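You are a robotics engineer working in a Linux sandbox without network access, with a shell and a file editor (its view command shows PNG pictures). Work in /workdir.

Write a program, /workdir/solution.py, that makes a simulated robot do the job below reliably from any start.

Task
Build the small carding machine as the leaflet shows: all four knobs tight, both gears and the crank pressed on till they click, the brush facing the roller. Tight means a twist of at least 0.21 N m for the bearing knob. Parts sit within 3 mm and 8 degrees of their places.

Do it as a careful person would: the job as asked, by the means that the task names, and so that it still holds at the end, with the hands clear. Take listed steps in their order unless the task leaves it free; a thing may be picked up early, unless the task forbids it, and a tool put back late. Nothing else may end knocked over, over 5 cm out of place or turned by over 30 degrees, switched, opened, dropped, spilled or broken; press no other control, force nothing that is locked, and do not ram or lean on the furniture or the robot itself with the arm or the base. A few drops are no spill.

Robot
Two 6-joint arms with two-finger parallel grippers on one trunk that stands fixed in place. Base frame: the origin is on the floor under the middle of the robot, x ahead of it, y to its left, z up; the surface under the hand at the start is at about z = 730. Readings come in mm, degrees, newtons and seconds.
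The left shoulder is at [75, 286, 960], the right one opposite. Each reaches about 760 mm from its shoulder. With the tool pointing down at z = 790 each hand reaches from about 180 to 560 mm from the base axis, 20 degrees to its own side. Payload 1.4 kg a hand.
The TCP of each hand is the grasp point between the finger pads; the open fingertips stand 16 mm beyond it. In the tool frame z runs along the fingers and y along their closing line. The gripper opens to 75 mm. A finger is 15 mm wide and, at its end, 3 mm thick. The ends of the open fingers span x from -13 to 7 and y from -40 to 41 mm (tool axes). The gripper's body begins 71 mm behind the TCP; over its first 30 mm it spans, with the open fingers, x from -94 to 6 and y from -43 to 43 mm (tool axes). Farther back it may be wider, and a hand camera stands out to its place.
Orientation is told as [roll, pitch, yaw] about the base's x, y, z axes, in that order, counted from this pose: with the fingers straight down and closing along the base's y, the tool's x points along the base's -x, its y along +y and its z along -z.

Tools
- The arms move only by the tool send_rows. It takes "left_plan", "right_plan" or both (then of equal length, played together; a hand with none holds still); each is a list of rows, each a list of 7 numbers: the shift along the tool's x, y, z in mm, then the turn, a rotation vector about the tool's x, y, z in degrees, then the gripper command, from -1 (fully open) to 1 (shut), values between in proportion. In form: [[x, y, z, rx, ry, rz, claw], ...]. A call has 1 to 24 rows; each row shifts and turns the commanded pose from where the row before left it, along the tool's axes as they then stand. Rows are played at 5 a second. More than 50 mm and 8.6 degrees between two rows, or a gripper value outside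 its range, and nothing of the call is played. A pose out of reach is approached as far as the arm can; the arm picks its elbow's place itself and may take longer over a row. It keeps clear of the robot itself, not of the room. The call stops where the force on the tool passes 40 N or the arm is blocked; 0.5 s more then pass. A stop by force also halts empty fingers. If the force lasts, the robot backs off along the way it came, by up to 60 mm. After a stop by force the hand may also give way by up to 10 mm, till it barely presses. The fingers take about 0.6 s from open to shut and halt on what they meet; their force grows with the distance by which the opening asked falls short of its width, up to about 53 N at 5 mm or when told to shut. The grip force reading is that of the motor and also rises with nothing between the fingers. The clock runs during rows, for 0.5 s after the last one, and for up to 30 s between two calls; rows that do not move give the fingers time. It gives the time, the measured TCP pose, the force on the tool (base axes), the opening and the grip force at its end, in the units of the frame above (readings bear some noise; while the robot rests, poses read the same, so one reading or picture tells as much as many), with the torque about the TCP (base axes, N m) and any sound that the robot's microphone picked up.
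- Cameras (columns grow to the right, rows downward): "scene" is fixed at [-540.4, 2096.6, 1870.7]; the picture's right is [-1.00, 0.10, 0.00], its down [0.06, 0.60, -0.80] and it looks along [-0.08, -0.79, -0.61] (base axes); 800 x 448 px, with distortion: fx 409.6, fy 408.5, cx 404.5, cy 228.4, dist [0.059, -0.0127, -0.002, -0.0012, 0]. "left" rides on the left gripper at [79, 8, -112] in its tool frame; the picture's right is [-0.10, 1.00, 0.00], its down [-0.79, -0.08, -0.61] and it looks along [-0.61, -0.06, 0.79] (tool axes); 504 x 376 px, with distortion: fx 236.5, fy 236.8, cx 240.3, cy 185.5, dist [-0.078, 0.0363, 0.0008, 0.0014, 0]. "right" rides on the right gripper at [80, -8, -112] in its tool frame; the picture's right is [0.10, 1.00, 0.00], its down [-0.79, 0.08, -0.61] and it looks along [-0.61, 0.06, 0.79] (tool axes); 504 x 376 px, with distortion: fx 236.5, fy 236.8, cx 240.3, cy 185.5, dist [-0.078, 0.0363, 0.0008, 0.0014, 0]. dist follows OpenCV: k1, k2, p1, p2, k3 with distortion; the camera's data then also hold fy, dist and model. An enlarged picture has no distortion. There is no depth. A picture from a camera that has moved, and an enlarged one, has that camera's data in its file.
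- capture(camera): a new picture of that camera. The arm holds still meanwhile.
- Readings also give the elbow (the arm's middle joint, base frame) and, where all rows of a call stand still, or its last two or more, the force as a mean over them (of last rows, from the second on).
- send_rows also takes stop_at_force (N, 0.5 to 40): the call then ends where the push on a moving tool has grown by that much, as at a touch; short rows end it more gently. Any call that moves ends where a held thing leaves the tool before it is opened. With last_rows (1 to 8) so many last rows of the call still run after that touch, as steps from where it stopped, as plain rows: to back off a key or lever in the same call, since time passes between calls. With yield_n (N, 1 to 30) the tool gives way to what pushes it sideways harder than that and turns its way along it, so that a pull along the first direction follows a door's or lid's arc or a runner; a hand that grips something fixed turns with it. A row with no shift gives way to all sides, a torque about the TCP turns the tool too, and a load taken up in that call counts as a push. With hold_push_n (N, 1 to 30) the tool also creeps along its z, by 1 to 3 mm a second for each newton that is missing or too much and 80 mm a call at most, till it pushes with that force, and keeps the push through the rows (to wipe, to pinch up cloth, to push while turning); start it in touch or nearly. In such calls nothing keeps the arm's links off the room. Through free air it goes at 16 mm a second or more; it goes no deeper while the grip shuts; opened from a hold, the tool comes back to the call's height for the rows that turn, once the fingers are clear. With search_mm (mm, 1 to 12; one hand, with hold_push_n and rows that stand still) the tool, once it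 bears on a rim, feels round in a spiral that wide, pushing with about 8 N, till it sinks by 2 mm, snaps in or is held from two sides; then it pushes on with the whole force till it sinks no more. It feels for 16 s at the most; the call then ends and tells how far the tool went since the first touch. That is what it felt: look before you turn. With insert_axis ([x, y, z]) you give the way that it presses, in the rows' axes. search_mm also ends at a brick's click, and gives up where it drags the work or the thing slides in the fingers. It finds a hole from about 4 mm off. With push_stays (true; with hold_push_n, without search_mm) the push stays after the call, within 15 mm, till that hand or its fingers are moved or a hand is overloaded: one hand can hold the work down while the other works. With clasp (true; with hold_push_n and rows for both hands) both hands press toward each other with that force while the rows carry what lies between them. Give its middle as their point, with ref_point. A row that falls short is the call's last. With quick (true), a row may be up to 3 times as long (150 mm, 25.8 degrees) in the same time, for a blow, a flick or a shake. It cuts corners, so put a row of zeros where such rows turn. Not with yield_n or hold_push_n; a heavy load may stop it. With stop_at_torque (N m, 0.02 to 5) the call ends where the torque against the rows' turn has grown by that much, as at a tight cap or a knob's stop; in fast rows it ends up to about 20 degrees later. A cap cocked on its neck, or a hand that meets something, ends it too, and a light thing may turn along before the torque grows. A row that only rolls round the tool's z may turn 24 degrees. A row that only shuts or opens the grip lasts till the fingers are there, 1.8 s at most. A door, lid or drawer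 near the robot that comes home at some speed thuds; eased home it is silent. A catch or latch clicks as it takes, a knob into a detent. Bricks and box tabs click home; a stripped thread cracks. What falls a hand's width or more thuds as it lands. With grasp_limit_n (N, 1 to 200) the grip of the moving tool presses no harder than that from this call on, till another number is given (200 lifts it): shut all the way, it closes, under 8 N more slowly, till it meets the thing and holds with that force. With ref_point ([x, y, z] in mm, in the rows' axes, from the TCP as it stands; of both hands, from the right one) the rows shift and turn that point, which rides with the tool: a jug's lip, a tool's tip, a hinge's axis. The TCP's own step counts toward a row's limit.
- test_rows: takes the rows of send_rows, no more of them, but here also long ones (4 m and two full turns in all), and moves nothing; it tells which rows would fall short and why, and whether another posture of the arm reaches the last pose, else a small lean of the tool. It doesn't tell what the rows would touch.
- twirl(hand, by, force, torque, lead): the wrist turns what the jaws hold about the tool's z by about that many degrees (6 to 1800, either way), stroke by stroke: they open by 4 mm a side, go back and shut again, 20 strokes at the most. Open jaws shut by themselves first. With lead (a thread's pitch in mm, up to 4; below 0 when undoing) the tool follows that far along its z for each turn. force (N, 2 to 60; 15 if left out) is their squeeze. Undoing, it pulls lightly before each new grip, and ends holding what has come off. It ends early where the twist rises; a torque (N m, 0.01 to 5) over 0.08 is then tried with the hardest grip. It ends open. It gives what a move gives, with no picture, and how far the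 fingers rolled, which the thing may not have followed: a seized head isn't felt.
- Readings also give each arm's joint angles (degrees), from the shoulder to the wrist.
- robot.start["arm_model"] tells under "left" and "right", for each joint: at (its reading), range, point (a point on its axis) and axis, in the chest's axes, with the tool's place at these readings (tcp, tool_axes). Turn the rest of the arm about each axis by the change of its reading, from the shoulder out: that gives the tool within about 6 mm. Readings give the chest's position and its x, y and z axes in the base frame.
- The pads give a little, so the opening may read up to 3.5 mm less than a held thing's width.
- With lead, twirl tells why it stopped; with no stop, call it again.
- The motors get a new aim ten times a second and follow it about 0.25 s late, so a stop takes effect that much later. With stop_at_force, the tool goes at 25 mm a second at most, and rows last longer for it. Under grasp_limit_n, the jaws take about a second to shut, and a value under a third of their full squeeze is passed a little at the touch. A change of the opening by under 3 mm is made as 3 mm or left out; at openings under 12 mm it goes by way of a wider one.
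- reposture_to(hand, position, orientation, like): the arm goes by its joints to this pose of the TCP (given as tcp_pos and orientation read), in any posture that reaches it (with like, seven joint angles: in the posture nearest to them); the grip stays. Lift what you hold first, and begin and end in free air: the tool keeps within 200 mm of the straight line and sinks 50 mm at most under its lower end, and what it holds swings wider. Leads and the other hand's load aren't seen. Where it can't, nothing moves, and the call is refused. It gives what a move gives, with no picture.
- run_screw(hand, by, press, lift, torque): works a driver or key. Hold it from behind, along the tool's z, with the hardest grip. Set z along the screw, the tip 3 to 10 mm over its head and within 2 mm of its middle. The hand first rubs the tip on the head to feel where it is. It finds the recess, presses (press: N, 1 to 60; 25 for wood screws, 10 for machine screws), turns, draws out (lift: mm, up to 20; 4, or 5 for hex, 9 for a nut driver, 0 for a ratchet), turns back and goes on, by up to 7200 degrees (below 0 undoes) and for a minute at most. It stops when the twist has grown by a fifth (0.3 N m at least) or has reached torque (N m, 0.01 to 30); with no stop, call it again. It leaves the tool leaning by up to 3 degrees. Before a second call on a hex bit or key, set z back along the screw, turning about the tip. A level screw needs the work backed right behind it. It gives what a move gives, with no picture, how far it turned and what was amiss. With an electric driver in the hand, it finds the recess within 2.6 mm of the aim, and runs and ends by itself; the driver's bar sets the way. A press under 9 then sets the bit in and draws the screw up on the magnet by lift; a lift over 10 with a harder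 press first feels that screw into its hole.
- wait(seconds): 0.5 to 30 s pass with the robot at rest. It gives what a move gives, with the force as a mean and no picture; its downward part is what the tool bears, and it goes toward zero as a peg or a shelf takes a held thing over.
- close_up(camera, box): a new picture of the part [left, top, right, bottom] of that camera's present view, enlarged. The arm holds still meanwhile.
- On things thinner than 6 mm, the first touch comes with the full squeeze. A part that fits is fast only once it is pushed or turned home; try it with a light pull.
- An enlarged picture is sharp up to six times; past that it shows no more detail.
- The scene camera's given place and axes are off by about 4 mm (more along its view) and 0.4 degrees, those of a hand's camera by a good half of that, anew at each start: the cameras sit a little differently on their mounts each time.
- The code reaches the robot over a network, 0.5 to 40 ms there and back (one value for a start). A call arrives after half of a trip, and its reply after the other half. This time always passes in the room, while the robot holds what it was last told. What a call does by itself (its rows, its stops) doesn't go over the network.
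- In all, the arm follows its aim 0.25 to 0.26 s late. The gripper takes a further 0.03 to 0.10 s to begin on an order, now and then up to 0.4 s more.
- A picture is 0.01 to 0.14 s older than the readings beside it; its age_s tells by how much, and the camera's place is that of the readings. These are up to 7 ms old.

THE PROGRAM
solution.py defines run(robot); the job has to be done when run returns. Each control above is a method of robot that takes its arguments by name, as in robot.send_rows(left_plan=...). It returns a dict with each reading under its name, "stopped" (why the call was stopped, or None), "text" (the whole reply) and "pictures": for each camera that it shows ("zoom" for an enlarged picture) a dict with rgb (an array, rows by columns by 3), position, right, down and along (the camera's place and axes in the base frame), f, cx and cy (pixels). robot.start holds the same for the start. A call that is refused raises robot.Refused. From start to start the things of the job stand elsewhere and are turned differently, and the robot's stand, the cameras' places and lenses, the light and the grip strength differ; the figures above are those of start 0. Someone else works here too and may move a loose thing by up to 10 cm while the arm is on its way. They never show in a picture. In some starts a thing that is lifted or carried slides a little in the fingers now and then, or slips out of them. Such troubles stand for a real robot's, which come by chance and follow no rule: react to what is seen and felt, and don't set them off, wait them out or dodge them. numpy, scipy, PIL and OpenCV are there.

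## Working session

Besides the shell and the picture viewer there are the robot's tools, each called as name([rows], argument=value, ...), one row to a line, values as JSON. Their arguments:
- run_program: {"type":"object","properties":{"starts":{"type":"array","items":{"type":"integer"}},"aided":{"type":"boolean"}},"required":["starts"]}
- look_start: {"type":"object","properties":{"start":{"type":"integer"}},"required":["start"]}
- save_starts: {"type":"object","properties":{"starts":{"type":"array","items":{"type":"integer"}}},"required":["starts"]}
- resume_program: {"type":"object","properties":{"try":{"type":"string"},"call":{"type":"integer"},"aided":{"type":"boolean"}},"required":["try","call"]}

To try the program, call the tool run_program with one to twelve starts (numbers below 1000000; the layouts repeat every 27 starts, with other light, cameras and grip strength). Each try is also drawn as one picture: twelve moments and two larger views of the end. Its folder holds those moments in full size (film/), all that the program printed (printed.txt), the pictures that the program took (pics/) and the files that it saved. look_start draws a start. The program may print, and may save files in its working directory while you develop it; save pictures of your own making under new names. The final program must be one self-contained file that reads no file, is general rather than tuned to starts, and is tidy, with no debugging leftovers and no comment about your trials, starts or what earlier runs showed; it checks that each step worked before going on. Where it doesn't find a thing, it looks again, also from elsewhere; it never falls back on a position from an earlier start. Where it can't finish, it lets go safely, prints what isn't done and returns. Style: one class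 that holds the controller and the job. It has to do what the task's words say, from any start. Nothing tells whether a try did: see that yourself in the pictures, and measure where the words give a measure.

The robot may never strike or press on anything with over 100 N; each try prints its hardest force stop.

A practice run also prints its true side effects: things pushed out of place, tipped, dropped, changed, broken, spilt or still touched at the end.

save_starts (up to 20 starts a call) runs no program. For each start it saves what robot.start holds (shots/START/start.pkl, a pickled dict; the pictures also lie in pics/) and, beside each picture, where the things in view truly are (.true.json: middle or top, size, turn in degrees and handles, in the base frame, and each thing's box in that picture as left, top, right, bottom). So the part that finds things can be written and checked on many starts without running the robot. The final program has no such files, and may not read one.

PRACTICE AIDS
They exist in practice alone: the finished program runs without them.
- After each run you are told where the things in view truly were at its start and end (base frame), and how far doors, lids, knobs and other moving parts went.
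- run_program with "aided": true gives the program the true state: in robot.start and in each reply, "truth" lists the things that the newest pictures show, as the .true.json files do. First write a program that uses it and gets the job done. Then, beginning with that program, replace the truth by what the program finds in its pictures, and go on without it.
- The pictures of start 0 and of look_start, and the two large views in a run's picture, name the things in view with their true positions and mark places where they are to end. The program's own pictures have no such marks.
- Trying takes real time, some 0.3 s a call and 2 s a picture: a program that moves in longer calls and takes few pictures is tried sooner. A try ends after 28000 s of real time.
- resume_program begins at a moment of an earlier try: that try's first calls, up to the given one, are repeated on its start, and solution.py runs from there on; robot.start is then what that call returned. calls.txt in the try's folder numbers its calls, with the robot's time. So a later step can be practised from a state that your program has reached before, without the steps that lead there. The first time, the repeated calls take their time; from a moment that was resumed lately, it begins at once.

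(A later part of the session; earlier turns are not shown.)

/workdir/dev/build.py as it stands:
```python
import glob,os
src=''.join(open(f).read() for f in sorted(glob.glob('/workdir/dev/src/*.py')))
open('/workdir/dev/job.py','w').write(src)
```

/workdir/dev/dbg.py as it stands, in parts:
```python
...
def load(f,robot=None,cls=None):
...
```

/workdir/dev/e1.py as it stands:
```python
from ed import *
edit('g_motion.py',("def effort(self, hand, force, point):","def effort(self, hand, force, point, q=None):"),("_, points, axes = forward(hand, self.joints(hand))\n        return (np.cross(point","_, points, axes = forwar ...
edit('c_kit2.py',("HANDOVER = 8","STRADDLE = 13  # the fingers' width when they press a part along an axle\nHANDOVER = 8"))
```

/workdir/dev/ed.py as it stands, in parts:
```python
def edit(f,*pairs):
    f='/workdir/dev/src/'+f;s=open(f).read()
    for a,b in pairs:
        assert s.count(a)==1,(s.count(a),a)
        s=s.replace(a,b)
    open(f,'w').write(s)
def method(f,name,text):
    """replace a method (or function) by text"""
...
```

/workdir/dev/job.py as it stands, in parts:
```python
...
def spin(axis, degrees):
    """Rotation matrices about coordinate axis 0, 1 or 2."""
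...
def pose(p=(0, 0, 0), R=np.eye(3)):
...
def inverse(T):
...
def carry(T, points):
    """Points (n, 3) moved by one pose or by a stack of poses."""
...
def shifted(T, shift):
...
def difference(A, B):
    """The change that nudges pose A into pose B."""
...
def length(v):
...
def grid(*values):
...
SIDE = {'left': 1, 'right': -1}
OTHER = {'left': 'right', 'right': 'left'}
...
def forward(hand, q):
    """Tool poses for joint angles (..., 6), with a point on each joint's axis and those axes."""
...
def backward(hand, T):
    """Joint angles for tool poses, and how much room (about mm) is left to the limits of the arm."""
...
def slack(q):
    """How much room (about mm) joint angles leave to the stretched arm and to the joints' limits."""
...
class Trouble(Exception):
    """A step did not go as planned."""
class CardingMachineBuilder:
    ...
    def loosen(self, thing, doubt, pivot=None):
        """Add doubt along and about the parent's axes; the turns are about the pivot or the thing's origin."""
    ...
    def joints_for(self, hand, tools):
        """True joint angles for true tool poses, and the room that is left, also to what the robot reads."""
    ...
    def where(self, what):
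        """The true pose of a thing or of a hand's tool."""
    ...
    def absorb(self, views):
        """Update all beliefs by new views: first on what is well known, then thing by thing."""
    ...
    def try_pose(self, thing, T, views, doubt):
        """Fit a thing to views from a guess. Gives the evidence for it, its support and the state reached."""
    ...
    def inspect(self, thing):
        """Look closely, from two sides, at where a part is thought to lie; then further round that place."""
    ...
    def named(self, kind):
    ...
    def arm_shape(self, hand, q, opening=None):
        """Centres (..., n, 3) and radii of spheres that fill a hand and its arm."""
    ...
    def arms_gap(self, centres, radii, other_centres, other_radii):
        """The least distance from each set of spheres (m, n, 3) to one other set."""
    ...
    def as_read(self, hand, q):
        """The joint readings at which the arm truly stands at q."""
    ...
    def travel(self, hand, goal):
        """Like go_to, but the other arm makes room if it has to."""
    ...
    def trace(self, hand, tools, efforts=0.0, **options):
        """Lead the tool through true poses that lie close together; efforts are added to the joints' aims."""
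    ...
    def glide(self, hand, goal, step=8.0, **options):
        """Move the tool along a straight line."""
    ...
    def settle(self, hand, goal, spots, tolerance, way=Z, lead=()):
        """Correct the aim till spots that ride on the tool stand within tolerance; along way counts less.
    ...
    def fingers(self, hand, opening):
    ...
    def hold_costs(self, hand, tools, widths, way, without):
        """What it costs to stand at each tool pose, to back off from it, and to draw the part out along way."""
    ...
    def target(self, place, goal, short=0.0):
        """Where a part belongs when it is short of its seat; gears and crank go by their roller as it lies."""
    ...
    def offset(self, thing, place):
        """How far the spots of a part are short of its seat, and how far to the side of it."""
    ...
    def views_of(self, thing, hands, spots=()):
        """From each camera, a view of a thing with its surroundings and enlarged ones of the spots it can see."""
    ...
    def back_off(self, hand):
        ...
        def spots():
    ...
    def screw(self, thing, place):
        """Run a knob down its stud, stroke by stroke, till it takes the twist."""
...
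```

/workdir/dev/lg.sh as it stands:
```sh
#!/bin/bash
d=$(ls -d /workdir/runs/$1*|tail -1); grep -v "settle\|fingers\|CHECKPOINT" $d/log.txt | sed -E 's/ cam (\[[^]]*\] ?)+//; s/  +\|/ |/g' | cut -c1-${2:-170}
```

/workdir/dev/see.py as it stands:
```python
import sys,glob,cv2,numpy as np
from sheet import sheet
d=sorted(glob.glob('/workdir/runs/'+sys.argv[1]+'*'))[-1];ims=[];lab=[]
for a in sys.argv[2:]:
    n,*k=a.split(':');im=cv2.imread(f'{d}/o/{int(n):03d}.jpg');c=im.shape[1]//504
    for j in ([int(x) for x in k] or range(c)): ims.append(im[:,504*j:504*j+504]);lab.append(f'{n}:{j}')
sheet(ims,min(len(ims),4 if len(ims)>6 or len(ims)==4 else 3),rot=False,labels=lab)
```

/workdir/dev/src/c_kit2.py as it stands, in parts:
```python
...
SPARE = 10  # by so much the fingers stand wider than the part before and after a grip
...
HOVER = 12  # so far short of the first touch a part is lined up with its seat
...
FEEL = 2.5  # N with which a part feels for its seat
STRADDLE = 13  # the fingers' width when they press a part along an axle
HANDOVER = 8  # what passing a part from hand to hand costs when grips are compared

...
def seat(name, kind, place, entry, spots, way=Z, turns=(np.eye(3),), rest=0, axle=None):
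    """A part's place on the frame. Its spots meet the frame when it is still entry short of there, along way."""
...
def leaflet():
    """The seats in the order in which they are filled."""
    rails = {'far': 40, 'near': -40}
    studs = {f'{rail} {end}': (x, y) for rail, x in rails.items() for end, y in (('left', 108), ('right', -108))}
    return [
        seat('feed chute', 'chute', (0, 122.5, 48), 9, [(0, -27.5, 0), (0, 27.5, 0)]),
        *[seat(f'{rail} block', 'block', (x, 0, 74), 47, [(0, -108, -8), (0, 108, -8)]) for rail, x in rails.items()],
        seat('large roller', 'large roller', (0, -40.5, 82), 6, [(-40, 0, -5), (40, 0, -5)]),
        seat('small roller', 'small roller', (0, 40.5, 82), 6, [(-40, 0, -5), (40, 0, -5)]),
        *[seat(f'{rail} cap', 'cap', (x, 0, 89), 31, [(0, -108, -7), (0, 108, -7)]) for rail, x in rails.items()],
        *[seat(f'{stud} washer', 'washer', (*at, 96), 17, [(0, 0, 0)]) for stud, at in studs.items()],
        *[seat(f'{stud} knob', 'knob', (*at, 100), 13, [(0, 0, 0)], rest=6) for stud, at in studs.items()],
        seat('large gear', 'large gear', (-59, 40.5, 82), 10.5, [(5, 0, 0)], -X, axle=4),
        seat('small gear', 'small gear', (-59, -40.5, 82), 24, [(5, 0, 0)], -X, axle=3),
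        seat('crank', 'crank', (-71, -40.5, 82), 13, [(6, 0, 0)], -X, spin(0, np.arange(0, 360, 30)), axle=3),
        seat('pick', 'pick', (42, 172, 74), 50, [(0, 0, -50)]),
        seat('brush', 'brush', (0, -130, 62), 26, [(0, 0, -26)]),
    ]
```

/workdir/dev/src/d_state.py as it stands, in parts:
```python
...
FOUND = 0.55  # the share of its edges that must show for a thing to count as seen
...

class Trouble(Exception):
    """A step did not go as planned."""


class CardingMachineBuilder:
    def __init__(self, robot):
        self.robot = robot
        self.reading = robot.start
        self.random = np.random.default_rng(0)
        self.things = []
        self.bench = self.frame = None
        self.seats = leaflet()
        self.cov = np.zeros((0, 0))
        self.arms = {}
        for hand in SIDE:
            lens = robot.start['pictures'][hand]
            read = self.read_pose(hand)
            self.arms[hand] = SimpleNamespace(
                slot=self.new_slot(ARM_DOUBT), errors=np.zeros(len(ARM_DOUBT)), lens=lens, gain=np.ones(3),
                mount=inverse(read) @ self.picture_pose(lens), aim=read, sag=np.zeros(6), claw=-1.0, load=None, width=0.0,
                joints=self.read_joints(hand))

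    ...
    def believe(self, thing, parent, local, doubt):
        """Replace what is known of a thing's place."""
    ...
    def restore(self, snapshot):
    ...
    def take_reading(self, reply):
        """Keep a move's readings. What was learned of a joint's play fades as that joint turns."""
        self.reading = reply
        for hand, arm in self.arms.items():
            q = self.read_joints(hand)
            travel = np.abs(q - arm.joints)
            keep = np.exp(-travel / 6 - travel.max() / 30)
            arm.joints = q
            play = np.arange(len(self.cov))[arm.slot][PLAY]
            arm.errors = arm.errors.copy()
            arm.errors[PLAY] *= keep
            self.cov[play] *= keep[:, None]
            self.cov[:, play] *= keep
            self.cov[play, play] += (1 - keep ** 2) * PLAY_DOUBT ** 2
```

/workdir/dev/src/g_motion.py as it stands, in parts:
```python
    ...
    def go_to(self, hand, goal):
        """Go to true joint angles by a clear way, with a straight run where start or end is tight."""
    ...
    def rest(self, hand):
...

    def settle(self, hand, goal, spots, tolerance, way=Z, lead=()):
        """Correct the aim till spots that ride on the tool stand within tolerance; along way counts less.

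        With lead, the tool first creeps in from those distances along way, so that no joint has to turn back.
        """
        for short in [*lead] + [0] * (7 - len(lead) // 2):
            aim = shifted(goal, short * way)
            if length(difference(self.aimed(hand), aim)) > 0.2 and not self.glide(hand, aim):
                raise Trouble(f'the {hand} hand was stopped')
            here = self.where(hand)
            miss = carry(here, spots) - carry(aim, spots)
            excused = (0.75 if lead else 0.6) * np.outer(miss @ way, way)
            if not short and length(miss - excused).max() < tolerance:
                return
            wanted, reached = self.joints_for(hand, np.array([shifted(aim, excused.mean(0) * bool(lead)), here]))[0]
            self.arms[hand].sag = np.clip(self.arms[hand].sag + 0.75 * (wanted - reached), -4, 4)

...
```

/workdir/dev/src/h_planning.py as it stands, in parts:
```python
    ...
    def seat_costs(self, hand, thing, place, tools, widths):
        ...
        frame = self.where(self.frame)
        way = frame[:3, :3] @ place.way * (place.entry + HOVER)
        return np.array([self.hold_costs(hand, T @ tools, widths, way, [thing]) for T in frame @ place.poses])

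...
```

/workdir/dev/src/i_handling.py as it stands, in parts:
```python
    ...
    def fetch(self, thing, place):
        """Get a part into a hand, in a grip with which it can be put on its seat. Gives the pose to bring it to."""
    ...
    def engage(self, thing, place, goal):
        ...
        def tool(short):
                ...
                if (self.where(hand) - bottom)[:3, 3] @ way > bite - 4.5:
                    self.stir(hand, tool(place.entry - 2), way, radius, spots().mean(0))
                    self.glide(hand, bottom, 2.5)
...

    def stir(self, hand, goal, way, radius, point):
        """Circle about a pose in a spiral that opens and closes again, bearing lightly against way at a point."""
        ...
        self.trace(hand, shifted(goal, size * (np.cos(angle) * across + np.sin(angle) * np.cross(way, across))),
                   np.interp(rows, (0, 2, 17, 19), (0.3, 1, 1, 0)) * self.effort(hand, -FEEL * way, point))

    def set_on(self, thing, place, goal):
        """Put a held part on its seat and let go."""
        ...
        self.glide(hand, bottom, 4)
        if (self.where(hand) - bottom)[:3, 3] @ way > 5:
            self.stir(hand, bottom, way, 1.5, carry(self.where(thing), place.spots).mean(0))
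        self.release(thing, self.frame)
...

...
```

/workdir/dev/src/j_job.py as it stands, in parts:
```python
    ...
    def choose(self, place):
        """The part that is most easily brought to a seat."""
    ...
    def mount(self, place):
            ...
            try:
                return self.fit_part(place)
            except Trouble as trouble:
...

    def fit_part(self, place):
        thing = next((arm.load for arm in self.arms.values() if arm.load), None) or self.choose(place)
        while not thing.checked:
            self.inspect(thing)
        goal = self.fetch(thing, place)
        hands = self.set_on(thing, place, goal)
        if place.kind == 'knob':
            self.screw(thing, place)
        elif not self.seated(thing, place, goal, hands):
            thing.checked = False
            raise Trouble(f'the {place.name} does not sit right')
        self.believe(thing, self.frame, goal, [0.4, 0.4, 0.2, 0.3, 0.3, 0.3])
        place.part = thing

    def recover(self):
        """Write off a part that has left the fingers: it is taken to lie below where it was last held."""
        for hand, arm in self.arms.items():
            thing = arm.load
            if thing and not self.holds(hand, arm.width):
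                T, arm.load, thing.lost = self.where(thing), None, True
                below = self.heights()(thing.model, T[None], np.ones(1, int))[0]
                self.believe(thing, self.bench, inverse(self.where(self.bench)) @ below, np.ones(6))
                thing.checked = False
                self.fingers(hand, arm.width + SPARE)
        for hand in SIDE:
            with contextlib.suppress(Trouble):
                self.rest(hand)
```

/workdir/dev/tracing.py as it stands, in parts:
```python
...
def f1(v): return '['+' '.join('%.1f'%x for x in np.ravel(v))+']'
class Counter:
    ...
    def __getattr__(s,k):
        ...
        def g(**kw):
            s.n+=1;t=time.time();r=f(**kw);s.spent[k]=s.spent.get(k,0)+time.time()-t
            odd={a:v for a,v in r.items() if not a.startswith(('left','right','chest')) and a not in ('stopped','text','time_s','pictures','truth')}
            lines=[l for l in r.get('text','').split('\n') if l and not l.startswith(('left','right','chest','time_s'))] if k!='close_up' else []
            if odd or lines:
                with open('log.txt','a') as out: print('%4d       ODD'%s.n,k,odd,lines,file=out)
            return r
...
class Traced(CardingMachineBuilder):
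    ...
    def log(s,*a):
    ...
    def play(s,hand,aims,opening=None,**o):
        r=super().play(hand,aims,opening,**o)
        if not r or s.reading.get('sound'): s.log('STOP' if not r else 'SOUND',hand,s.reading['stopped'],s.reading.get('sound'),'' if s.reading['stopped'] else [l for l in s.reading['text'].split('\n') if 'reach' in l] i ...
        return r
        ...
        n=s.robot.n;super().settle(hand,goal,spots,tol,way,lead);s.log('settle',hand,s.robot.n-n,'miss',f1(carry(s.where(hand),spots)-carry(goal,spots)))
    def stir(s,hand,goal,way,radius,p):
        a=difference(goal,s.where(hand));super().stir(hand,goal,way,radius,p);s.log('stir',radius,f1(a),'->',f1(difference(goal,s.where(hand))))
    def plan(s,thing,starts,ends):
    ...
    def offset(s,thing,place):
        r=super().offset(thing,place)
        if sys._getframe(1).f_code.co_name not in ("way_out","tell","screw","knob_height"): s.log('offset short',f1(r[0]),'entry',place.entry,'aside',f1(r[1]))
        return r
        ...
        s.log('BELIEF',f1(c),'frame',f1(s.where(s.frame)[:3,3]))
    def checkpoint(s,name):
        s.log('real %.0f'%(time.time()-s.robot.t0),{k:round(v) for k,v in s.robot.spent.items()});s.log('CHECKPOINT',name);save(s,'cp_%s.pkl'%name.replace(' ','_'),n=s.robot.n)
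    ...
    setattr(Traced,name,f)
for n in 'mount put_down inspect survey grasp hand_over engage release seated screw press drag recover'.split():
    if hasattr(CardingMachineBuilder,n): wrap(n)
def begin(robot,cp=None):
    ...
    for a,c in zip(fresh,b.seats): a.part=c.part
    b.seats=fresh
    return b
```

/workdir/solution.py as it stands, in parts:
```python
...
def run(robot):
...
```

```bash
cd /workdir; cat > dev/src/i_tpress.py <<'E'


    # ------------------------------------------------------------ pressing

    def bearings(self, hand, face, force):
        """Tool poses on a face (z outward) whose fingertips bear on it either side of its middle, with their costs."""
        around, tilt = grid(np.arange(0, 360, 15), np.arange(-45, 46, 15))
        tips = np.c_[-6 * np.sign(tilt), 0 * tilt, 16 + 0 * tilt]
        tools = pose(R=spin(2, around) @ spin(1, 180 + tilt)) @ pose(-tips)
        near, way = face @ pose(4 * Z) @ tools, face[:3, 2]
        costs = self.hold_costs(hand, near, np.full(len(tools), STRADDLE - SPARE), 10 * way, ())
        for k in np.flatnonzero(np.isfinite(costs)):
            q = self.joints_for(hand, near[k])[0]
            effort = self.effort(hand, -force * way, face[:3, 3], q)
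            room = slack(self.as_read(hand, q) + effort)
            costs[k] += np.abs(effort).max() / 1.5 + (40 / room if room > 3 else np.inf)
        best = np.argsort(costs)[:min(np.isfinite(costs).sum(), 30)]
        return [SimpleNamespace(hand=hand, tool=tools[k], tip=tips[k], cost=costs[k],
                                shape=self.arm_shape(hand, self.joints_for(hand, near[k])[0], STRADDLE)) for k in best]

    def pair_of_bearings(self, top, hub):
        """The best way for one hand to bear down on the face top while the other pushes on the face hub."""
        pairs = [(down.cost + push.cost, down, push) for hand in SIDE for down, push in
                 itertools.product(self.bearings(hand, top, HOLD_DOWN), self.bearings(OTHER[hand], hub, PUSHES[-1]))]
        for _, down, push in sorted(pairs, key=lambda pair: pair[0]):
            if self.arms_gap(down.shape[0][None], down.shape[1], *push.shape)[0] > 28:
                return down, push
        raise Trouble('no room for both hands to press')

    def lean(self, hand, tool, point, before, after):
        """Change the force that a hand exerts at a point smoothly. Gives whether a click was heard."""
        shares = np.minimum(np.arange(1, 9) / 6, 1)[:, None]
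        efforts = (1 - shares) * self.effort(hand, before, point) + shares * self.effort(hand, after, point)
        if not self.trace(hand, np.array([tool] * len(shares)), efforts):
            raise Trouble(f'the {hand} hand was stopped while it pressed')
        return 'click' in self.reading['text']
E
python3 - <<'E'
import sys;sys.path.insert(0,'/workdir/dev')
from ed import *
edit('c_kit2.py',("HANDOVER = 8","HOLD_DOWN = 25  # N with which one hand holds the frame down while the other presses\nPUSHES = (20, 26, 32)  # N with which a part is pressed on, till it clicks\nHANDOVER = 8"))
E
python3 dev/build.py; cat > dev/t8.py <<'E'
from tracing import *
import glob
b,x=load(glob.glob('/workdir/runs/040*/cp_ready.pkl')[0])
F=b.where(b.frame)
for place,knob in ((b.seats[15],b.seats[13]),(b.seats[16],b.seats[14])):
    print(knob.name)
    top=F@knob.poses[0]@pose(33*Z);hub=b.target(place,place.poses[0],3)@pose(-place.spots[0],spin(1,-90))
    for hand in SIDE:
      for face,f in ((top,25),(hub,32)):
        for o in b.bearings(hand,face,f)[:4]:
            T=face@o.tool;q=b.joints_for(hand,T)[0]
            print(hand,f,'%.1f'%o.cost,f1(T[:3,2]),f1(T[:3,0]),f1(b.effort(hand,-f*face[:3,2],face[:3,3],q)))
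    t=time.time();d,p=b.pair_of_bearings(top,hub);print(time.time()-t,d.hand,d.cost,p.cost,f1((top@d.tool)[:3,2]),f1((hub@p.tool)[:3,2]))
print(f1(b.effort('left',25*X,carry(b.where('left'),[16*Z])[0])))
E
cd dev; python3 t8.py
```

```text
near left knob
left 25 7.1 [0.4 0.2 -0.9] [-0.8 -0.4 -0.5] [-0.0 8.0 5.5 7.3 -6.3 -0.4]
left 25 7.1 [0.2 -0.1 -1.0] [-0.8 0.5 -0.3] [-0.0 8.0 5.2 3.4 0.3 -0.1]
left 25 7.1 [0.2 -0.1 -1.0] [-0.9 0.3 -0.3] [-0.0 8.0 5.1 3.3 0.3 -0.1]
left 25 7.1 [0.2 -0.2 -1.0] [-0.7 0.7 -0.3] [-0.0 8.0 5.1 3.2 0.2 -0.0]
left 32 17.4 [0.9 -0.3 -0.4] [-0.5 -0.4 -0.8] [-5.8 -2.7 -7.1 -21.5 18.2 0.6]
left 32 18.5 [0.9 -0.2 -0.5] [-0.5 -0.2 -0.8] [-5.8 -2.5 -6.7 -22.9 15.3 0.5]
left 32 20.3 [0.7 -0.5 -0.5] [-0.7 -0.5 -0.5] [-5.8 -3.0 -8.2 -25.5 25.2 0.8]
left 32 21.6 [0.7 0.2 -0.7] [-0.7 0.2 -0.7] [-5.8 -2.3 -6.0 -28.7 16.8 0.4]
right 25 11.9 [0.7 -0.0 -0.7] [-0.7 0.0 -0.7] [-0.0 10.3 6.4 13.4 -10.1 0.1]
right 25 11.9 [0.3 0.4 -0.9] [-0.5 -0.7 -0.5] [-0.0 10.4 6.3 11.9 2.3 -0.2]
right 25 11.9 [0.4 0.3 -0.9] [-0.6 -0.6 -0.5] [-0.0 10.4 6.3 12.2 0.4 -0.2]
right 25 12.0 [0.4 0.2 -0.9] [-0.8 -0.4 -0.5] [-0.0 10.4 6.3 11.7 -1.5 -0.1]
right 32 18.3 [0.7 0.3 -0.6] [-0.7 0.4 -0.6] [-7.9 -2.4 -6.3 -24.3 24.5 0.7]
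right 32 19.0 [0.7 0.2 -0.7] [-0.7 0.2 -0.7] [-7.9 -2.2 -5.8 -25.7 22.6 0.3]
right 32 19.1 [0.7 -0.0 -0.7] [-0.7 0.0 -0.7] [-7.9 -2.1 -5.1 -25.3 21.3 -0.1]
right 32 19.4 [0.7 -0.2 -0.7] [-0.7 -0.2 -0.7] [-7.9 -1.9 -4.4 -23.6 20.7 -0.6]
0.15443778038024902 left 7.1355006175393765 18.332562477491447 [0.2 -0.1 -1.0] [0.7 0.3 -0.6]
near right knob
left 25 12.4 [0.2 -0.4 -0.9] [-0.4 0.8 -0.5] [-0.0 10.4 6.5 13.3 2.0 0.0]
left 25 12.4 [0.4 -0.3 -0.9] [-0.7 0.5 -0.5] [-0.0 10.4 6.5 13.2 -1.9 -0.1]
left 25 12.5 [0.3 -0.4 -0.9] [-0.6 0.6 -0.5] [-0.0 10.4 6.5 13.7 0.1 -0.0]
left 25 12.6 [0.1 -0.5 -0.9] [-0.2 0.8 -0.5] [-0.0 10.4 6.3 11.9 3.8 0.1]
left 32 12.9 [1.0 -0.1 -0.2] [-0.3 -0.2 -0.9] [-7.6 -1.9 -4.6 -12.0 10.0 0.3]
left 32 13.3 [1.0 -0.0 -0.3] [-0.3 0.0 -1.0] [-7.6 -1.8 -4.3 -12.2 7.1 0.2]
left 32 15.5 [1.0 0.0 -0.2] [-0.2 0.3 -0.9] [-7.6 -1.7 -4.0 -11.8 3.9 0.1]
left 32 16.8 [0.9 -0.2 -0.5] [-0.5 -0.2 -0.8] [-7.6 -2.1 -5.4 -19.9 17.3 0.5]
right 25 6.9 [0.1 0.5 -0.9] [-0.2 -0.8 -0.5] [-0.0 7.8 5.4 6.8 6.2 -0.4]
right 25 7.0 [0.4 -0.3 -0.9] [-0.7 0.5 -0.5] [-0.0 7.8 5.3 5.2 -6.1 0.3]
right 25 7.0 [0.5 -0.1 -0.9] [-0.8 0.2 -0.5] [-0.0 7.8 5.6 8.1 -4.8 0.2]
right 25 7.0 [0.0 0.5 -0.9] [-0.0 -0.9 -0.5] [-0.0 7.8 5.1 3.6 7.3 -0.4]
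right 32 12.6 [1.0 -0.0 -0.3] [-0.3 0.0 -1.0] [-6.2 -2.0 -4.9 -12.9 6.0 -0.1]
right 32 13.8 [1.0 -0.1 -0.2] [-0.3 -0.2 -0.9] [-6.2 -1.9 -4.6 -12.3 2.8 -0.3]
right 32 14.0 [1.0 0.0 -0.2] [-0.2 0.3 -0.9] [-6.2 -2.1 -5.2 -12.7 9.0 0.1]
right 32 16.7 [0.9 0.2 -0.4] [-0.5 0.5 -0.7] [-6.2 -2.5 -6.6 -20.0 18.2 0.5]
0.16393518447875977 right 6.866401205751261 12.85179960496604 [0.1 0.5 -0.9] [1.0 -0.1 -0.2]
[-4.7 -1.7 -4.0 -19.5 13.7 -0.0]
```

```bash
cd /workdir; cat > dev/x1.py <<'E'
place=b.seats[15];goal=place.poses[0];knob=b.seats[13]
thing=b.named('large gear')[0];b.focus=thing
b.back_off('left')
def top(): return b.where(b.frame)@knob.poses[0]@pose(33*Z)
def hub(s=3): return b.target(place,goal,s)@pose(-place.spots[0],spin(1,-90))
down,push=b.pair_of_bearings(top(),hub())
for o,face in ((down,top),(push,hub)):
    b.fingers(o.hand,STRADDLE)
    b.travel(o.hand,b.joints_for(o.hand,face()@pose(14*Z)@o.tool)[0])
    b.absorb(b.views_of(thing,[o.hand]));b.offset(thing,place)
for o,face in ((down,top),(push,hub)):
    b.settle(o.hand,face()@o.tool,[o.tip],1.2,face()[:3,2],(6,3))
b.absorb(b.views_of(thing,list(SIDE)));b.offset(thing,place)
b.checkpoint('ready')
def tell(x): b.log(x,*[(h,'F',f1(b.reading[h+'_ft_force']),f1(difference(T,b.where(h)))) for h,T in ((down.hand,top()@down.tool),(push.hand,hub()@push.tool))])
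b.lean(down.hand,top()@down.tool,top()[:3,3],0*Z,-25*Z);tell('held')
w=-hub()[:3,2];last=0
for n in (14,18,21,24,27,30,33):
    c=b.lean(push.hand,hub()@push.tool,hub()[:3,3],last*w,n*w);last=n;tell('n %d'%n)
    if c: break
b.lean(push.hand,hub()@push.tool,hub()[:3,3],last*w,0*w);tell('off')
b.lean(down.hand,top()@down.tool,top()[:3,3],-25*Z,0*Z);tell('free')
for o,face in ((down,top),(push,hub)): b.glide(o.hand,face()@pose(14*Z)@o.tool)
b.loosen(b.frame,[2,2,0,0,0,.5]);b.loosen(thing,[1,0,0,0,0,0]);b.absorb(b.views_of(thing,list(SIDE)));b.offset(thing,place);b.log('frame',f1(difference(FRAME_HOME,b.frame.local)))
b.checkpoint('pushed')
E
./mk.sh 040 ready 15 dev/x1.py
```

```text
1041  1396 CHECKPOINT ready
/workdir/runs/040_start22
```

resume_program(try="040_start22", call=1041)

```text
start 22: the program ran to its end; ended at 1424 s after 22 calls; force stops 0; side effects: sampler large gear is still touched; picture: runs/043_start22/film.png
truly, at the start (base frame, mm): feed chute middle [314.0, 145.0, 749.0], turned -2.0 degrees; bearing block middle [395.0, 378.0, 747.0], turned 0.0 degrees; bearing cap middle [395.0, -338.0, 746.0], turned 0.0 degrees; brass washer middle [260.0, -70.0, 749.0], turned -90.0 degrees; brass washer middle [260.0, -120.0, 749.0], turned -90.0 degrees; bearing block middle [374.0, 474.0, 744.0], turned 171.0 degrees; bearing cap middle [395.0, -386.0, 746.0], turned 0.0 degrees; brass washer middle [260.0, -170.0, 749.0], turned -90.0 degrees; brass washer middle [260.0, -220.0, 749.0], turned -90.0 degrees; large carding roller middle [467.0, 277.0, 798.0], turned -90.0 degrees; small carding roller middle [474.0, -243.0, 768.0], turned -90.0 degrees; packer brush middle [335.0, -93.0, 777.0], turned -90.0 degrees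; batt pick middle [335.0, 25.0, 793.0], turned -90.0 degrees; bearing knob middle [264.0, 246.0, 755.0], turned -121.0 degrees; bearing knob middle [353.0, -23.0, 755.0], turned 92.0 degrees; bearing knob middle [210.0, -129.0, 746.0], turned 163.0 degrees
truly, at the end (base frame, mm): feed chute middle [486.0, 127.0, 797.0], turned 90.0 degrees; bearing block middle [445.0, 6.0, 813.0], turned -90.0 degrees; bearing cap middle [446.0, 6.0, 828.0], turned 90.0 degrees; brass washer middle [446.0, 113.0, 837.0], turned -121.0 degrees; bearing block middle [526.0, 5.0, 813.0], turned 90.0 degrees; bearing cap middle [526.0, 5.0, 828.0], turned 90.0 degrees; brass washer middle [446.0, -103.0, 837.0], turned 147.0 degrees; large carding roller middle [472.0, -35.0, 821.0], turned -91.0 degrees; small carding roller middle [480.0, 46.0, 821.0], turned -91.0 degrees; batt pick middle [335.0, 25.0, 793.0], turned -90.0 degrees; bearing knob middle [526.0, 113.0, 855.0], turned -83.0 degrees; bearing knob middle [525.0, -103.0, 855.0], turned -1.0 degrees; bearing knob middle [446.0, 113.0, 855.0], turned -119.0 degrees; bearing knob middle [445.0, -103.0, 855.0], turned 42.0 degrees; large yellow gear middle [427.0, 46.0, 821.0], turned -91.0 degrees; small yellow gear middle [335.0, -181.0, 759.0], turned -90.0 degrees
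```

```bash
cd /workdir; cat runs/043*/log.txt | cut -c1-300
```

```text
1041  1396 real 0 {}
1041  1396 CHECKPOINT end
1043  1398 fingers left 13 -> 12.7
1047       ODD close_up {'1.33 times; it has an f, cx and cy of its own': ''} []
1047  1403 look#173 l cam [-0.5 -0.6 0.5] | frame 0.89/184  | large gear 0.82/87 [0.1 0.1 -0.1 0.0 -0.2 0.0]
1047  1403 offset short [2.2] entry 10.5 aside [0.2]
1048  1404 fingers right 13 -> 12.7
1051       ODD close_up {'0.96 times; it has an f, cx and cy of its own': ''} []
1051  1409 look#174 r cam [-0.9 0.1 0.2] | frame 0.87/171  | large gear 0.65/44 [0.0 0.1 -0.1 1.3 0.0 0.0]
1051  1409 offset short [2.2] entry 10.5 aside [0.1]
1054  1412 settle left 3 miss [0.4 0.1 3.0]
1057  1414 settle right 3 miss [-1.4 -0.1 0.2]
1058       ODD close_up {'1.26 times; it has an f, cx and cy of its own': ''} []
1059       ODD close_up {'0.96 times; it has an f, cx and cy of its own': ''} []
1059  1414 look#175 lr cam [0.2 0.1 -0.0] [-0.4 -0.0 -0.2] | frame 0.90/286  | large gear 0.67/103 [0.0 0.1 -0.1 0.0 -0.0 -0.1]
1059  1414 offset short [2.1] entry 10.5 aside [0.1]
1059  1414 real 8 {'send_rows': 5, 'close_up': 2}
1059  1414 CHECKPOINT ready
1060  1417 held ('left', 'F', '[0.3 -0.5 25.2]', '[-4.0 3.1 -5.9 0.8 1.2 0.1]') ('right', 'F', '[-1.7 0.5 0.5]', '[-1.7 0.0 0.2 0.1 -0.2 0.1]')
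1061  1419 n 14 ('left', 'F', '[0.4 -0.5 24.1]', '[-3.8 3.1 -6.0 0.8 1.2 0.1]') ('right', 'F', '[-13.9 0.0 -1.1]', '[5.9 -2.2 4.0 0.6 -1.0 -1.7]')
1062  1421 n 18 ('left', 'F', '[1.2 0.1 24.1]', '[-3.7 3.1 -6.0 0.8 1.2 0.1]') ('right', 'F', '[-16.3 -0.1 -0.2]', '[7.6 -2.3 5.1 0.6 -1.4 -1.9]')
1063       ODD send_rows {'heard': 'snap', 'stops so far': 1, 'stopped in row 8 (right hand)': 'the arm was blocked (hand on something outside); the commanded pose is now the measured one'} ['heard: snap', 'stops so far: 1', 'stopped in row 8 (right hand): the arm was blocked (hand on something outs
1063  1424 STOP right stopped in row 8 (right hand): the arm was blocked (hand on something outside); the commanded pose is now the measured one None  q [45.4 29.0 122.6 -21.7 104.2 55.4]
1063  1424 Traceback (most recent call last):
  File "solution.py", line 29, in run
    c=b.lean(push.hand,hub()@push.tool,hub()[:3,3],last*w,n*w);last=n;tell('n %d'%n)
  File "/workdir/dev/job.py", line 1917, in lean
    raise Trouble(f'the {hand} hand was stopped while it pressed')
job.Trouble: the right hand was stopped while it pressed
```

```bash
cd /workdir
cat > dev/src/i_tpress.py <<'E'


    # ------------------------------------------------------------ pressing

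    def bearings(self, hand, face, force, run=0.0):
        """Tool poses on a face (z outward) whose fingertips bear on it either side of its middle, with their costs.

        The face gives way by run.
        """
        around, tilt = grid(np.arange(0, 360, 15), np.arange(-45, 46, 15))
        tips = np.c_[-6 * np.sign(tilt), 0 * tilt, 16 + 0 * tilt]
        tools = pose(R=spin(2, around) @ spin(1, 180 + tilt)) @ pose(-tips)
        near, way, widths = face @ pose(4 * Z) @ tools, face[:3, 2], np.full(len(tools), STRADDLE - SPARE)
        loose = [t for t in self.things if t.parent is self.frame and not any(t is place.part for place in self.seats)]
        costs = np.maximum(self.hold_costs(hand, near, widths, 10 * way, ()),
                           self.hold_costs(hand, shifted(near, -run * way), widths, 10 * way, loose))
        for k in np.flatnonzero(np.isfinite(costs)):
            q = self.joints_for(hand, near[k])[0]
            effort = self.effort(hand, -force * way, face[:3, 3], q)
            room = slack(self.as_read(hand, q) + effort)
            costs[k] += np.abs(effort).max() / 1.5 + self.random.uniform(0, 1) + (40 / room if room > 3 else np.inf)
        best = np.argsort(costs)[:min(np.isfinite(costs).sum(), 30)]
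        return [SimpleNamespace(hand=hand, tool=tools[k], tip=tips[k], cost=costs[k],
                                shape=self.arm_shape(hand, self.joints_for(hand, near[k])[0], STRADDLE)) for k in best]

    def pair_of_bearings(self, top, hub, run):
        """The best way for one hand to bear down on the face top while the other pushes on the face hub."""
        pairs = [pair for hand in SIDE for pair in itertools.product(
            self.bearings(hand, top, HOLD_DOWN), self.bearings(OTHER[hand], hub, PUSHES[0], run))]
        for down, push in sorted(pairs, key=lambda pair: pair[0].cost + pair[1].cost):
            if self.arms_gap(down.shape[0][None], down.shape[1], *push.shape)[0] > 28:
                return down, push
        raise Trouble('there is no room for both hands to press')

    def bear(self, hand, tool, face, newtons):
        """Hold the tool at a pose and push against a face, with one force for each row."""
        efforts = np.outer(newtons, self.effort(hand, -face[:3, 2], face[:3, 3]))
        return self.trace(hand, np.array([tool] * len(efforts)), efforts)

    def press(self, thing, place):
        """Push a part along its axle till it clicks, while the other hand holds the frame down by the nearest knob."""
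        home, short, clicks = place.poses[0], self.offset(thing, place)[0][0], self.clicks
        knob = min((other for other in self.seats if other.kind == 'knob'),
                   key=lambda other: length(other.poses[0][:3, 3] - home[:3, 3]))

        def top():
            return self.where(knob.part) @ pose(33 * Z)

        def hub(out=short):
            return self.target(place, home, out) @ pose(-place.spots[0], spin(1, -90))

        down, push = self.pair_of_bearings(top(), hub(), short)
        self.rest(push.hand)
        for bearing, face in ((down, top), (push, hub)):
            self.fingers(bearing.hand, STRADDLE)
            self.go_to(bearing.hand, self.joints_for(bearing.hand, face() @ pose(14 * Z) @ bearing.tool)[0])
            self.absorb(self.views_of(thing, [bearing.hand]))
        for bearing, face in ((down, top), (push, hub)):
            self.settle(bearing.hand, face() @ bearing.tool, [bearing.tip], 1.2, face()[:3, 2], (6, 3))
        try:
            for force in PUSHES:
                self.bear(down.hand, top() @ down.tool, top(), np.linspace(5, HOLD_DOWN, 6))
                self.glide(push.hand, hub(2) @ push.tool, 3)
                self.bear(push.hand, hub(2) @ push.tool, hub(2), np.interp(range(12), (0, 5, 6, 11), (4, force, force, 0)))
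                self.ease(down.hand, top() @ down.tool)
                if self.clicks > clicks:
                    return
            raise Trouble(f'the {place.name} does not click')
        finally:
            for bearing, face in ((push, hub), (down, top)):
                self.ease(bearing.hand, face() @ pose(14 * Z) @ bearing.tool)
            self.loosen(self.frame, BUDGE)
E
python3 - <<'E'
import sys;sys.path.insert(0,'/workdir/dev')
from ed import *
edit('c_kit2.py',("PUSHES = (20, 26, 32)","PUSHES = (27, 33)"),("STRADDLE = 13","STRADDLE = 12"),
 ("10.5, [(5, 0, 0)], -X, axle=4)","10.5, [(5, 0, 0)], -X, rest=3.5, axle=4)"),
 ("24, [(5, 0, 0)], -X, axle=3)","24, [(5, 0, 0)], -X, rest=13, axle=3)"),
 ("spin(0, np.arange(0, 360, 30)), axle=3)","spin(0, np.arange(0, 360, 30)), rest=3.5, axle=3)"))
edit('d_state.py',("        self.seats = leaflet()\n","        self.seats = leaflet()\n        self.clicks = 0\n"),
 ("        self.reading = reply\n","        self.reading = reply\n        self.clicks += 'snap' in reply.get('heard', '')\n"),
 ("\n\nclass Trouble","BUDGE = np.array([0.6, 0.6, 0, 0, 0, 0.15])  # how the frame may have moved after a touch\n\n\nclass Trouble"))
edit('g_motion.py',("    def settle(self","""    def ease(self, hand, goal):
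        \"\"\"Take the aim straight through the joints to a pose near the tool, which lets any push fade.\"\"\"
        start = backward(hand, self.arms[hand].aim)[0]
        end = self.as_read(hand, self.joints_for(hand, goal)[0]) + self.arms[hand].sag
        count = int(np.abs(end - start).max() / 2) + 2
        self.play(hand, forward(hand, np.linspace(start, end, count + 1)[1:])[0])

    def settle(self"""))
edit('h_planning.py',("""        way = frame[:3, :3] @ place.way * (place.entry + HOVER)
        return np.array([self.hold_costs(hand, T @ tools, widths, way, [thing]) for T in frame @ place.poses])""",
"""        way = frame[:3, :3] @ place.way * (place.entry - place.rest + HOVER)
        goals = frame @ shifted(place.poses, place.rest * place.way)
        return np.array([self.hold_costs(hand, T @ tools, widths, way, [thing]) + 1 + T[2, 2] for T in goals])"""))
edit('i_handling.py',("self.stir(hand, tool(place.entry - 2), way, radius, spots().mean(0))","self.stir(hand, tool(place.entry - 2), way, radius, spots().mean(0), FEEL)"),
("def stir(self, hand, goal, way, radius, point):","def stir(self, hand, goal, way, radius, point, force):"),("-FEEL * way, point","-force * way, point"),
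("""@ way > 5:
            self.stir(hand, bottom, way, 1.5, carry(self.where(thing), place.spots).mean(0))""","""@ way > 5 or place.axle is not None:
            self.stir(hand, bottom, way, 1.2, carry(self.where(thing), place.spots).mean(0), 2 * FEEL)"""))
method('i_handling.py','seated','''
    def review(self, thing, place, hands):
        """See whether a part that was let go stayed where the fingers left it or settled on its seat."""
        views = self.views_of(thing, hands)
        thing.lost = True
        self.absorb(views)
        short = 0 if place.axle is None else self.offset(thing, place)[0][0]
        doubt = [1, 1, 1.5, 2 if len(place.poses) == 1 else 12, 2, 1]
        guesses = [self.where(thing), *self.target(place, place.poses, short)]
        best = max((self.try_pose(thing, T, views, doubt) for T in guesses), key=lambda trial: trial.evidence)
        self.restore(best.state)
        if best.support < FOUND:
            thing.checked = False
            raise Trouble(f'the {place.name} is not seen in its place')

    def is_on(self, thing, place):
        """Whether a part sits on its seat, or far enough on it to be screwed or pressed home."""
        short, aside = self.offset(thing, place)
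        allowed = place.entry - 3 if place.rest else 1.8
        return not isinstance(thing.parent, str) and np.abs(short).max() < allowed and aside.max() < 2.5
''')
method('j_job.py','fit_part','''
    def fit_part(self, place):
        thing = next((arm.load for arm in self.arms.values() if arm.load), None) or self.choose(place)
        while not thing.checked:
            self.inspect(thing)
        clicks = self.clicks
        if not self.is_on(thing, place):
            hands = self.set_on(thing, place, self.fetch(thing, place))
            self.review(thing, place, hands)
            if not self.is_on(thing, place):
                thing.checked = False
                raise Trouble(f'the {place.name} does not sit right')
        if place.kind == 'knob':
            self.screw(thing, place)
        if place.axle is not None and self.clicks == clicks:
            self.press(thing, place)
        self.fasten(thing, place)

    def fasten(self, thing, place):
        """Count a part as mounted: from now on it rides on the frame, on its seat."""
        homes = inverse(self.where(self.frame)) @ self.target(place, place.poses)
        turns = difference(self.where(self.frame) @ homes, self.where(thing)[None])[:, 3:]
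        doubt = [0.9, 0.4, 0.2, 0.1, 0.1, 0.3] if 'roller' in place.kind else [0.4, 0.4, 0.2, 0.3, 0.3, 0.3]
        self.believe(thing, self.frame, homes[length(turns).argmin()], doubt)
        place.part = thing
''')
E
python3 - <<'E'
s=open('/workdir/dev/tracing.py').read()
s=s.replace("if not a.startswith(('left','right','chest')) and a not in","if k!='close_up' and not a.startswith(('left','right','chest','stop')) and a not in").replace("if odd or lines:","if odd:").replace("k,odd,lines,file","k,odd,file")
s=s.replace("if not r or s.reading.get('sound'): s.log('STOP' if not r else 'SOUND',hand,s.reading['stopped'],s.reading.get('sound'),","if not r: s.log('STOP',hand,(s.reading['stopped'] or '')[11:80],'F',f1(s.reading['left_ft_force']),f1(s.reading['right_ft_force']),")
s=s.replace("def stir(s,hand,goal,way,radius,p):","def stir(s,hand,goal,way,radius,p,f):").replace("super().stir(hand,goal,way,radius,p)","super().stir(hand,goal,way,radius,p,f)")
s=s.replace('"knob_height"): s.log','"knob_height","review","press"): s.log').replace("release seated screw","release review screw")
s=s.replace("    def checkpoint(","""    def bear(s,hand,tool,face,n):
        e=s.effort(hand,-face[:3,2]*max(n),face[:3,3]);r=super().bear(hand,tool,face,n);s.log('bear',hand,max(n),'z',f1(tool[:3,2]),'effort',f1(e),'F',f1(s.reading[hand+'_ft_force']),f1(difference(tool,s.where(hand))));return r
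    def checkpoint(""")
s=s.replace("    b.seats=fresh\n","    b.seats=fresh;b.clicks=getattr(b,'clicks',0)\n")
open('/workdir/dev/tracing.py','w').write(s)
E
./mk.sh 039 engaged 20; ./mk.sh 036 gear 20
```

```text
1027  1377 CHECKPOINT engaged
/workdir/runs/039_start22
1005  1357 CHECKPOINT gear
/workdir/runs/036_start22
```

resume_program(try="036_start22", call=1005)

```text
start 22: the program ran to its end; ended at 1546 s after 152 calls; force stops 0; side effects: none; picture: runs/044_start22/film.png
truly, at the start (base frame, mm): feed chute middle [314.0, 145.0, 749.0], turned -2.0 degrees; bearing block middle [395.0, 378.0, 747.0], turned 0.0 degrees; bearing cap middle [395.0, -338.0, 746.0], turned 0.0 degrees; brass washer middle [260.0, -70.0, 749.0], turned -90.0 degrees; brass washer middle [260.0, -120.0, 749.0], turned -90.0 degrees; bearing block middle [374.0, 474.0, 744.0], turned 171.0 degrees; bearing cap middle [395.0, -386.0, 746.0], turned 0.0 degrees; brass washer middle [260.0, -170.0, 749.0], turned -90.0 degrees; brass washer middle [260.0, -220.0, 749.0], turned -90.0 degrees; large carding roller middle [467.0, 277.0, 798.0], turned -90.0 degrees; small carding roller middle [474.0, -243.0, 768.0], turned -90.0 degrees; packer brush middle [335.0, -93.0, 777.0], turned -90.0 degrees; batt pick middle [335.0, 25.0, 793.0], turned -90.0 degrees; bearing knob middle [264.0, 246.0, 755.0], turned -121.0 degrees; bearing knob middle [353.0, -23.0, 755.0], turned 92.0 degrees; bearing knob middle [210.0, -129.0, 746.0], turned 163.0 degrees
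truly, at the end (base frame, mm): feed chute middle [486.0, 127.0, 797.0], turned 90.0 degrees; bearing block middle [445.0, 6.0, 813.0], turned -90.0 degrees; bearing cap middle [446.0, 6.0, 828.0], turned 90.0 degrees; brass washer middle [526.0, 113.0, 837.0], turned -91.0 degrees; brass washer middle [446.0, 113.0, 837.0], turned -121.0 degrees; bearing block middle [526.0, 5.0, 813.0], turned 90.0 degrees; bearing cap middle [526.0, 5.0, 828.0], turned 90.0 degrees; brass washer middle [525.0, -103.0, 837.0], turned -111.0 degrees; brass washer middle [446.0, -103.0, 837.0], turned 147.0 degrees; large carding roller middle [473.0, -36.0, 821.0], turned -91.0 degrees; small carding roller middle [480.0, 46.0, 821.0], turned -90.0 degrees; packer brush middle [335.0, -94.0, 777.0], turned -90.0 degrees; batt pick middle [335.0, 25.0, 793.0], turned -90.0 degrees; bearing knob middle [526.0, 113.0, 855.0], turned -83.0 degrees; bearing knob middle [525.0, -103.0, 855.0], turned -1.0 degrees; bearing knob middle [446.0, 113.0, 855.0], turned -119.0 degrees
crank: there is no room for both hands to press
crank: there is no room for both hands to press
crank: there is no room for both hands to press
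crank: there is no room for both hands to press
crank: there is no room for both hands to press
crank: there is no room for both hands to press
```

```bash
cd /workdir; dev/lg.sh 044 200
```

```text
1005  1357 real 0 {}
1005  1357 > mount large gear
1005  1357  offset short [103.4] entry 10.5 aside [230.5]
1006  1357  look#168 l| frame 0.91/102 | large gear 0.77/52 [0.2 0.1 0.1 0.0 0.2 -0.1]
1006  1357  plan large gear 2.7 left at[-0.3 15.0 41.0] z[-0.0 -0.4 -0.9]
1006  1357  > engage large gear large gear
1014  1368   look#169 lr| frame 0.84/259 | large gear 0.75/131 [-2.8 -0.7 -0.1 1.0 -2.5 -0.2]
1021  1371   look#170 rllr| frame 0.75/395 | large gear 0.68/315 [-0.0 0.2 -0.1 -0.0 0.0 -0.2]
1026  1382   stir 1.5 [1.6 0.7 -0.9 0.4 0.8 -0.1] -> [2.3 -0.5 -0.5 -0.1 -0.4 -0.3]
1029  1383   look#171 lr| frame 0.83/253 | large gear 0.71/117 [0.3 -0.1 0.2 0.1 0.4 0.1]
1029  1383   offset short [4.3] entry 10.5 aside [0.6]
1031  1389  stir 1.2 [-0.3 0.3 -0.2 0.1 0.3 -0.4] -> [-0.7 0.2 -0.7 -0.1 0.4 -0.1]
1031  1389  > release large gear frame
1033  1391  > review large gear large gear
1035  1391   look#172 lr| frame 0.76/312 | large gear 0.71/117 [0.0 0.0 0.0 0.0 0.0 0.0]
1035  1391  offset short [2.3] entry 10.5 aside [0.4]
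1035  1391  > press large gear large gear
1041  1400   look#173 l| frame 0.84/147 | large gear 0.88/77 [-0.0 0.0 -0.0 0.1 -0.2 -0.2]
1045  1406   look#174 r| frame 0.89/175 | large gear 0.62/41 [0.1 0.3 -0.4 0.4 0.0 0.1]
1052  1413   bear left 25.0 z [0.1 -0.2 -1.0] effort [-0.0 8.0 5.1 3.0 0.1 0.1] F [-0.3 -0.8 24.8] [-3.6 2.6 -5.8 0.8 1.1 0.1]
1054       ODD send_rows {'heard': 'snap'}
1054  1417   bear right 27.0 z [0.7 0.3 -0.6] effort [-6.7 -2.0 -5.3 -20.4 20.7 0.6] F [-0.1 0.4 -0.6] [-0.1 0.9 1.1 0.3 -0.2 -0.1]
1057  1421 real 57 {'close_up': 5, 'send_rows': 45}
1057  1421 > mount small gear
1057  1421  offset short [90.2] entry 24 aside [158.9]
1057  1421  plan small gear 3.2 right at[0.0 0.0 25.0] z[-0.0 0.0 -1.0]
1057  1421  > grasp small gear
1061  1428   look#175 r| frame 0.97/79 | small gear 0.67/59 [0.3 0.3 0.1 -0.0 -0.2 0.1]
1064  1431   look#176 r| frame 0.94/66 | small gear 0.61/53 [-0.0 0.2 0.1 0.0 0.1 0.0]
1069  1435  look#177 r| frame 0.98/109 | small gear 0.67/22 [0.9 0.0 0.1 -0.1 0.8 -0.1]
1069  1435  plan small gear 2.9 right at[-0.0 -0.1 25.0] z[0.0 0.0 -1.0]
1069  1435  > engage small gear small gear
1077  1446   look#178 lr| frame 0.77/205 | small gear 0.90/69 [-0.3 0.0 0.4 -0.5 -0.3 0.1]
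1080  1448   look#179 lr| frame 0.79/213 | small gear 0.89/65 [0.0 0.1 -0.2 -0.4 -0.2 -0.1]
1086  1452   look#180 lr| frame 0.73/246 | small gear 0.87/69 [-0.1 -0.1 0.1 -0.1 -0.5 0.1]
1086  1452   offset short [16.4] entry 24 aside [0.8]
1088  1458  stir 1.2 [-0.8 0.3 -0.3 0.1 -0.1 -0.1] -> [2.5 0.8 -0.2 -0.1 -0.6 0.2]
1088  1458  > release small gear frame
1090  1461  > review small gear small gear
1092  1461   look#181 lr| frame 0.69/289 | small gear 0.87/69 [0.0 0.0 0.0 0.0 0.0 0.0]
1092  1461  offset short [8.0] entry 24 aside [0.3]
1092  1461  > press small gear small gear
1098  1469   look#182 r| frame 0.61/194 | small gear 0.82/55 [-0.0 -0.1 -0.1 0.0 0.1 -0.0]
1102  1476   look#183 l| frame 0.90/102 | small gear 0.70/55 [0.0 -0.2 -0.2 1.4 -0.3 -0.2]
1109  1482   bear right 25.0 z [0.1 0.5 -0.9] effort [-0.0 7.8 5.5 6.8 6.2 -0.4] F [-0.6 0.0 26.3] [-4.2 -3.6 -6.0 -1.2 1.1 -0.0]
1111       ODD send_rows {'heard': 'snap'}
1111  1486   bear left 27.0 z [1.0 -0.0 -0.3] effort [-6.4 -1.5 -3.7 -10.4 5.9 0.3] F [1.6 -2.3 -2.4] [1.9 0.6 -0.1 -0.3 -0.2 0.2]
1114  1490 real 106 {'close_up': 10, 'send_rows': 82}
1114  1490 > mount crank
1114  1490  offset short [62.6] entry 13 aside [236.7]
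1114  1490  plan crank 3.1 right at[-4.4 0.0 41.4] z[0.3 0.0 -0.9]
1114  1490  > grasp crank
1119  1496   look#184 r| frame 0.96/139 | crank 0.61/47 [0.2 0.0 0.0 0.0 0.7 -0.1]
1123  1500   look#185 r| frame 0.96/126 | crank 0.51/38 [-0.1 -0.3 0.4 -0.4 -0.7 -0.1]
1127  1503  look#186 r| frame 0.96/147 | crank 0.81/35 [-0.5 0.3 0.7 -0.5 -0.7 0.3]
1127  1503  plan crank 2.6 right at[-5.1 0.1 41.1] z[0.3 -0.0 -0.9]
1127  1503  > engage crank crank
1135  1516   look#187 lr| frame 0.89/294 | crank 0.72/70 [0.9 0.1 -0.9 0.2 0.1 -1.4]
1140  1518   look#188 rllr| frame 0.86/690 | crank 0.57/263 [0.2 0.3 -0.3 0.2 -0.1 -1.3]
1145  1527   stir 1.5 [1.0 0.4 0.4 -0.1 0.8 -0.0] -> [6.9 1.3 1.0 0.4 -1.4 -0.5]
1148  1528   look#189 lr| frame 0.88/322 | crank 0.65/72 [-0.4 -0.2 0.6 0.3 0.0 0.3]
1148  1528   offset short [4.3] entry 13 aside [1.1]
1150  1534  stir 1.2 [-1.1 0.7 1.1 -0.0 -0.3 -0.7] -> [-0.3 1.1 0.7 0.2 -0.1 -0.3]
1150  1534  > release crank frame
1152  1537  > review crank crank
1154  1537   look#190 lr| frame 0.90/340 | crank 0.65/72 [0.0 0.0 0.0 0.0 0.0 0.0]
1154  1537  offset short [1.7] entry 13 aside [1.5]
1154  1537  > press crank crank
1154  1537   TROUBLE there is no room for both hands to press
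1154  1537  > recover
1157  1546  offset short [1.7] entry 13 aside [1.5]
1157  1546  > press crank crank
1157  1546   TROUBLE there is no room for both hands to press
1157  1546  > recover
1157  1546  offset short [1.7] entry 13 aside [1.5]
1157  1546  > press crank crank
1157  1546   TROUBLE there is no room for both hands to press
1157  1546  > recover
1157  1546  offset short [1.7] entry 13 aside [1.5]
1157  1546  > press crank crank
1157  1546   TROUBLE there is no room for both hands to press
1157  1546  > recover
1157  1546  offset short [1.7] entry 13 aside [1.5]
1157  1546  > press crank crank
1157  1546   TROUBLE there is no room for both hands to press
1157  1546  > recover
1157  1546  offset short [1.7] entry 13 aside [1.5]
1157  1546  > press crank crank
1157  1546   TROUBLE there is no room for both hands to press
1157  1546  > recover
1157  1546  TROUBLE the crank could not be fitted
1157  1546                                             ~~~~~~~^^^
  File "/workdir/dev/tracing.py", line 72, in f
    try: return getattr(CardingMachineBuilder,name)(s,*a,**k)
                ~~~~~~~~~~~~~~~~~~~~~~~~~~~~~~~~~~~^^^^^^^^^^
  File "/workdir/dev/job.py", line 2009, in mount
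    raise Trouble(f'the {place.name} could not be fitted')
job.Trouble: the crank could not be fitted
```

```bash
cd /workdir; ls runs/044*; python3 dev/see.py 044 189 190 181
```

```text
calls.txt
cp_crank.pkl
cp_large_gear.pkl
cp_small_gear.pkl
film
film.png
log.txt
o
pics
printed.txt
solution.py
```

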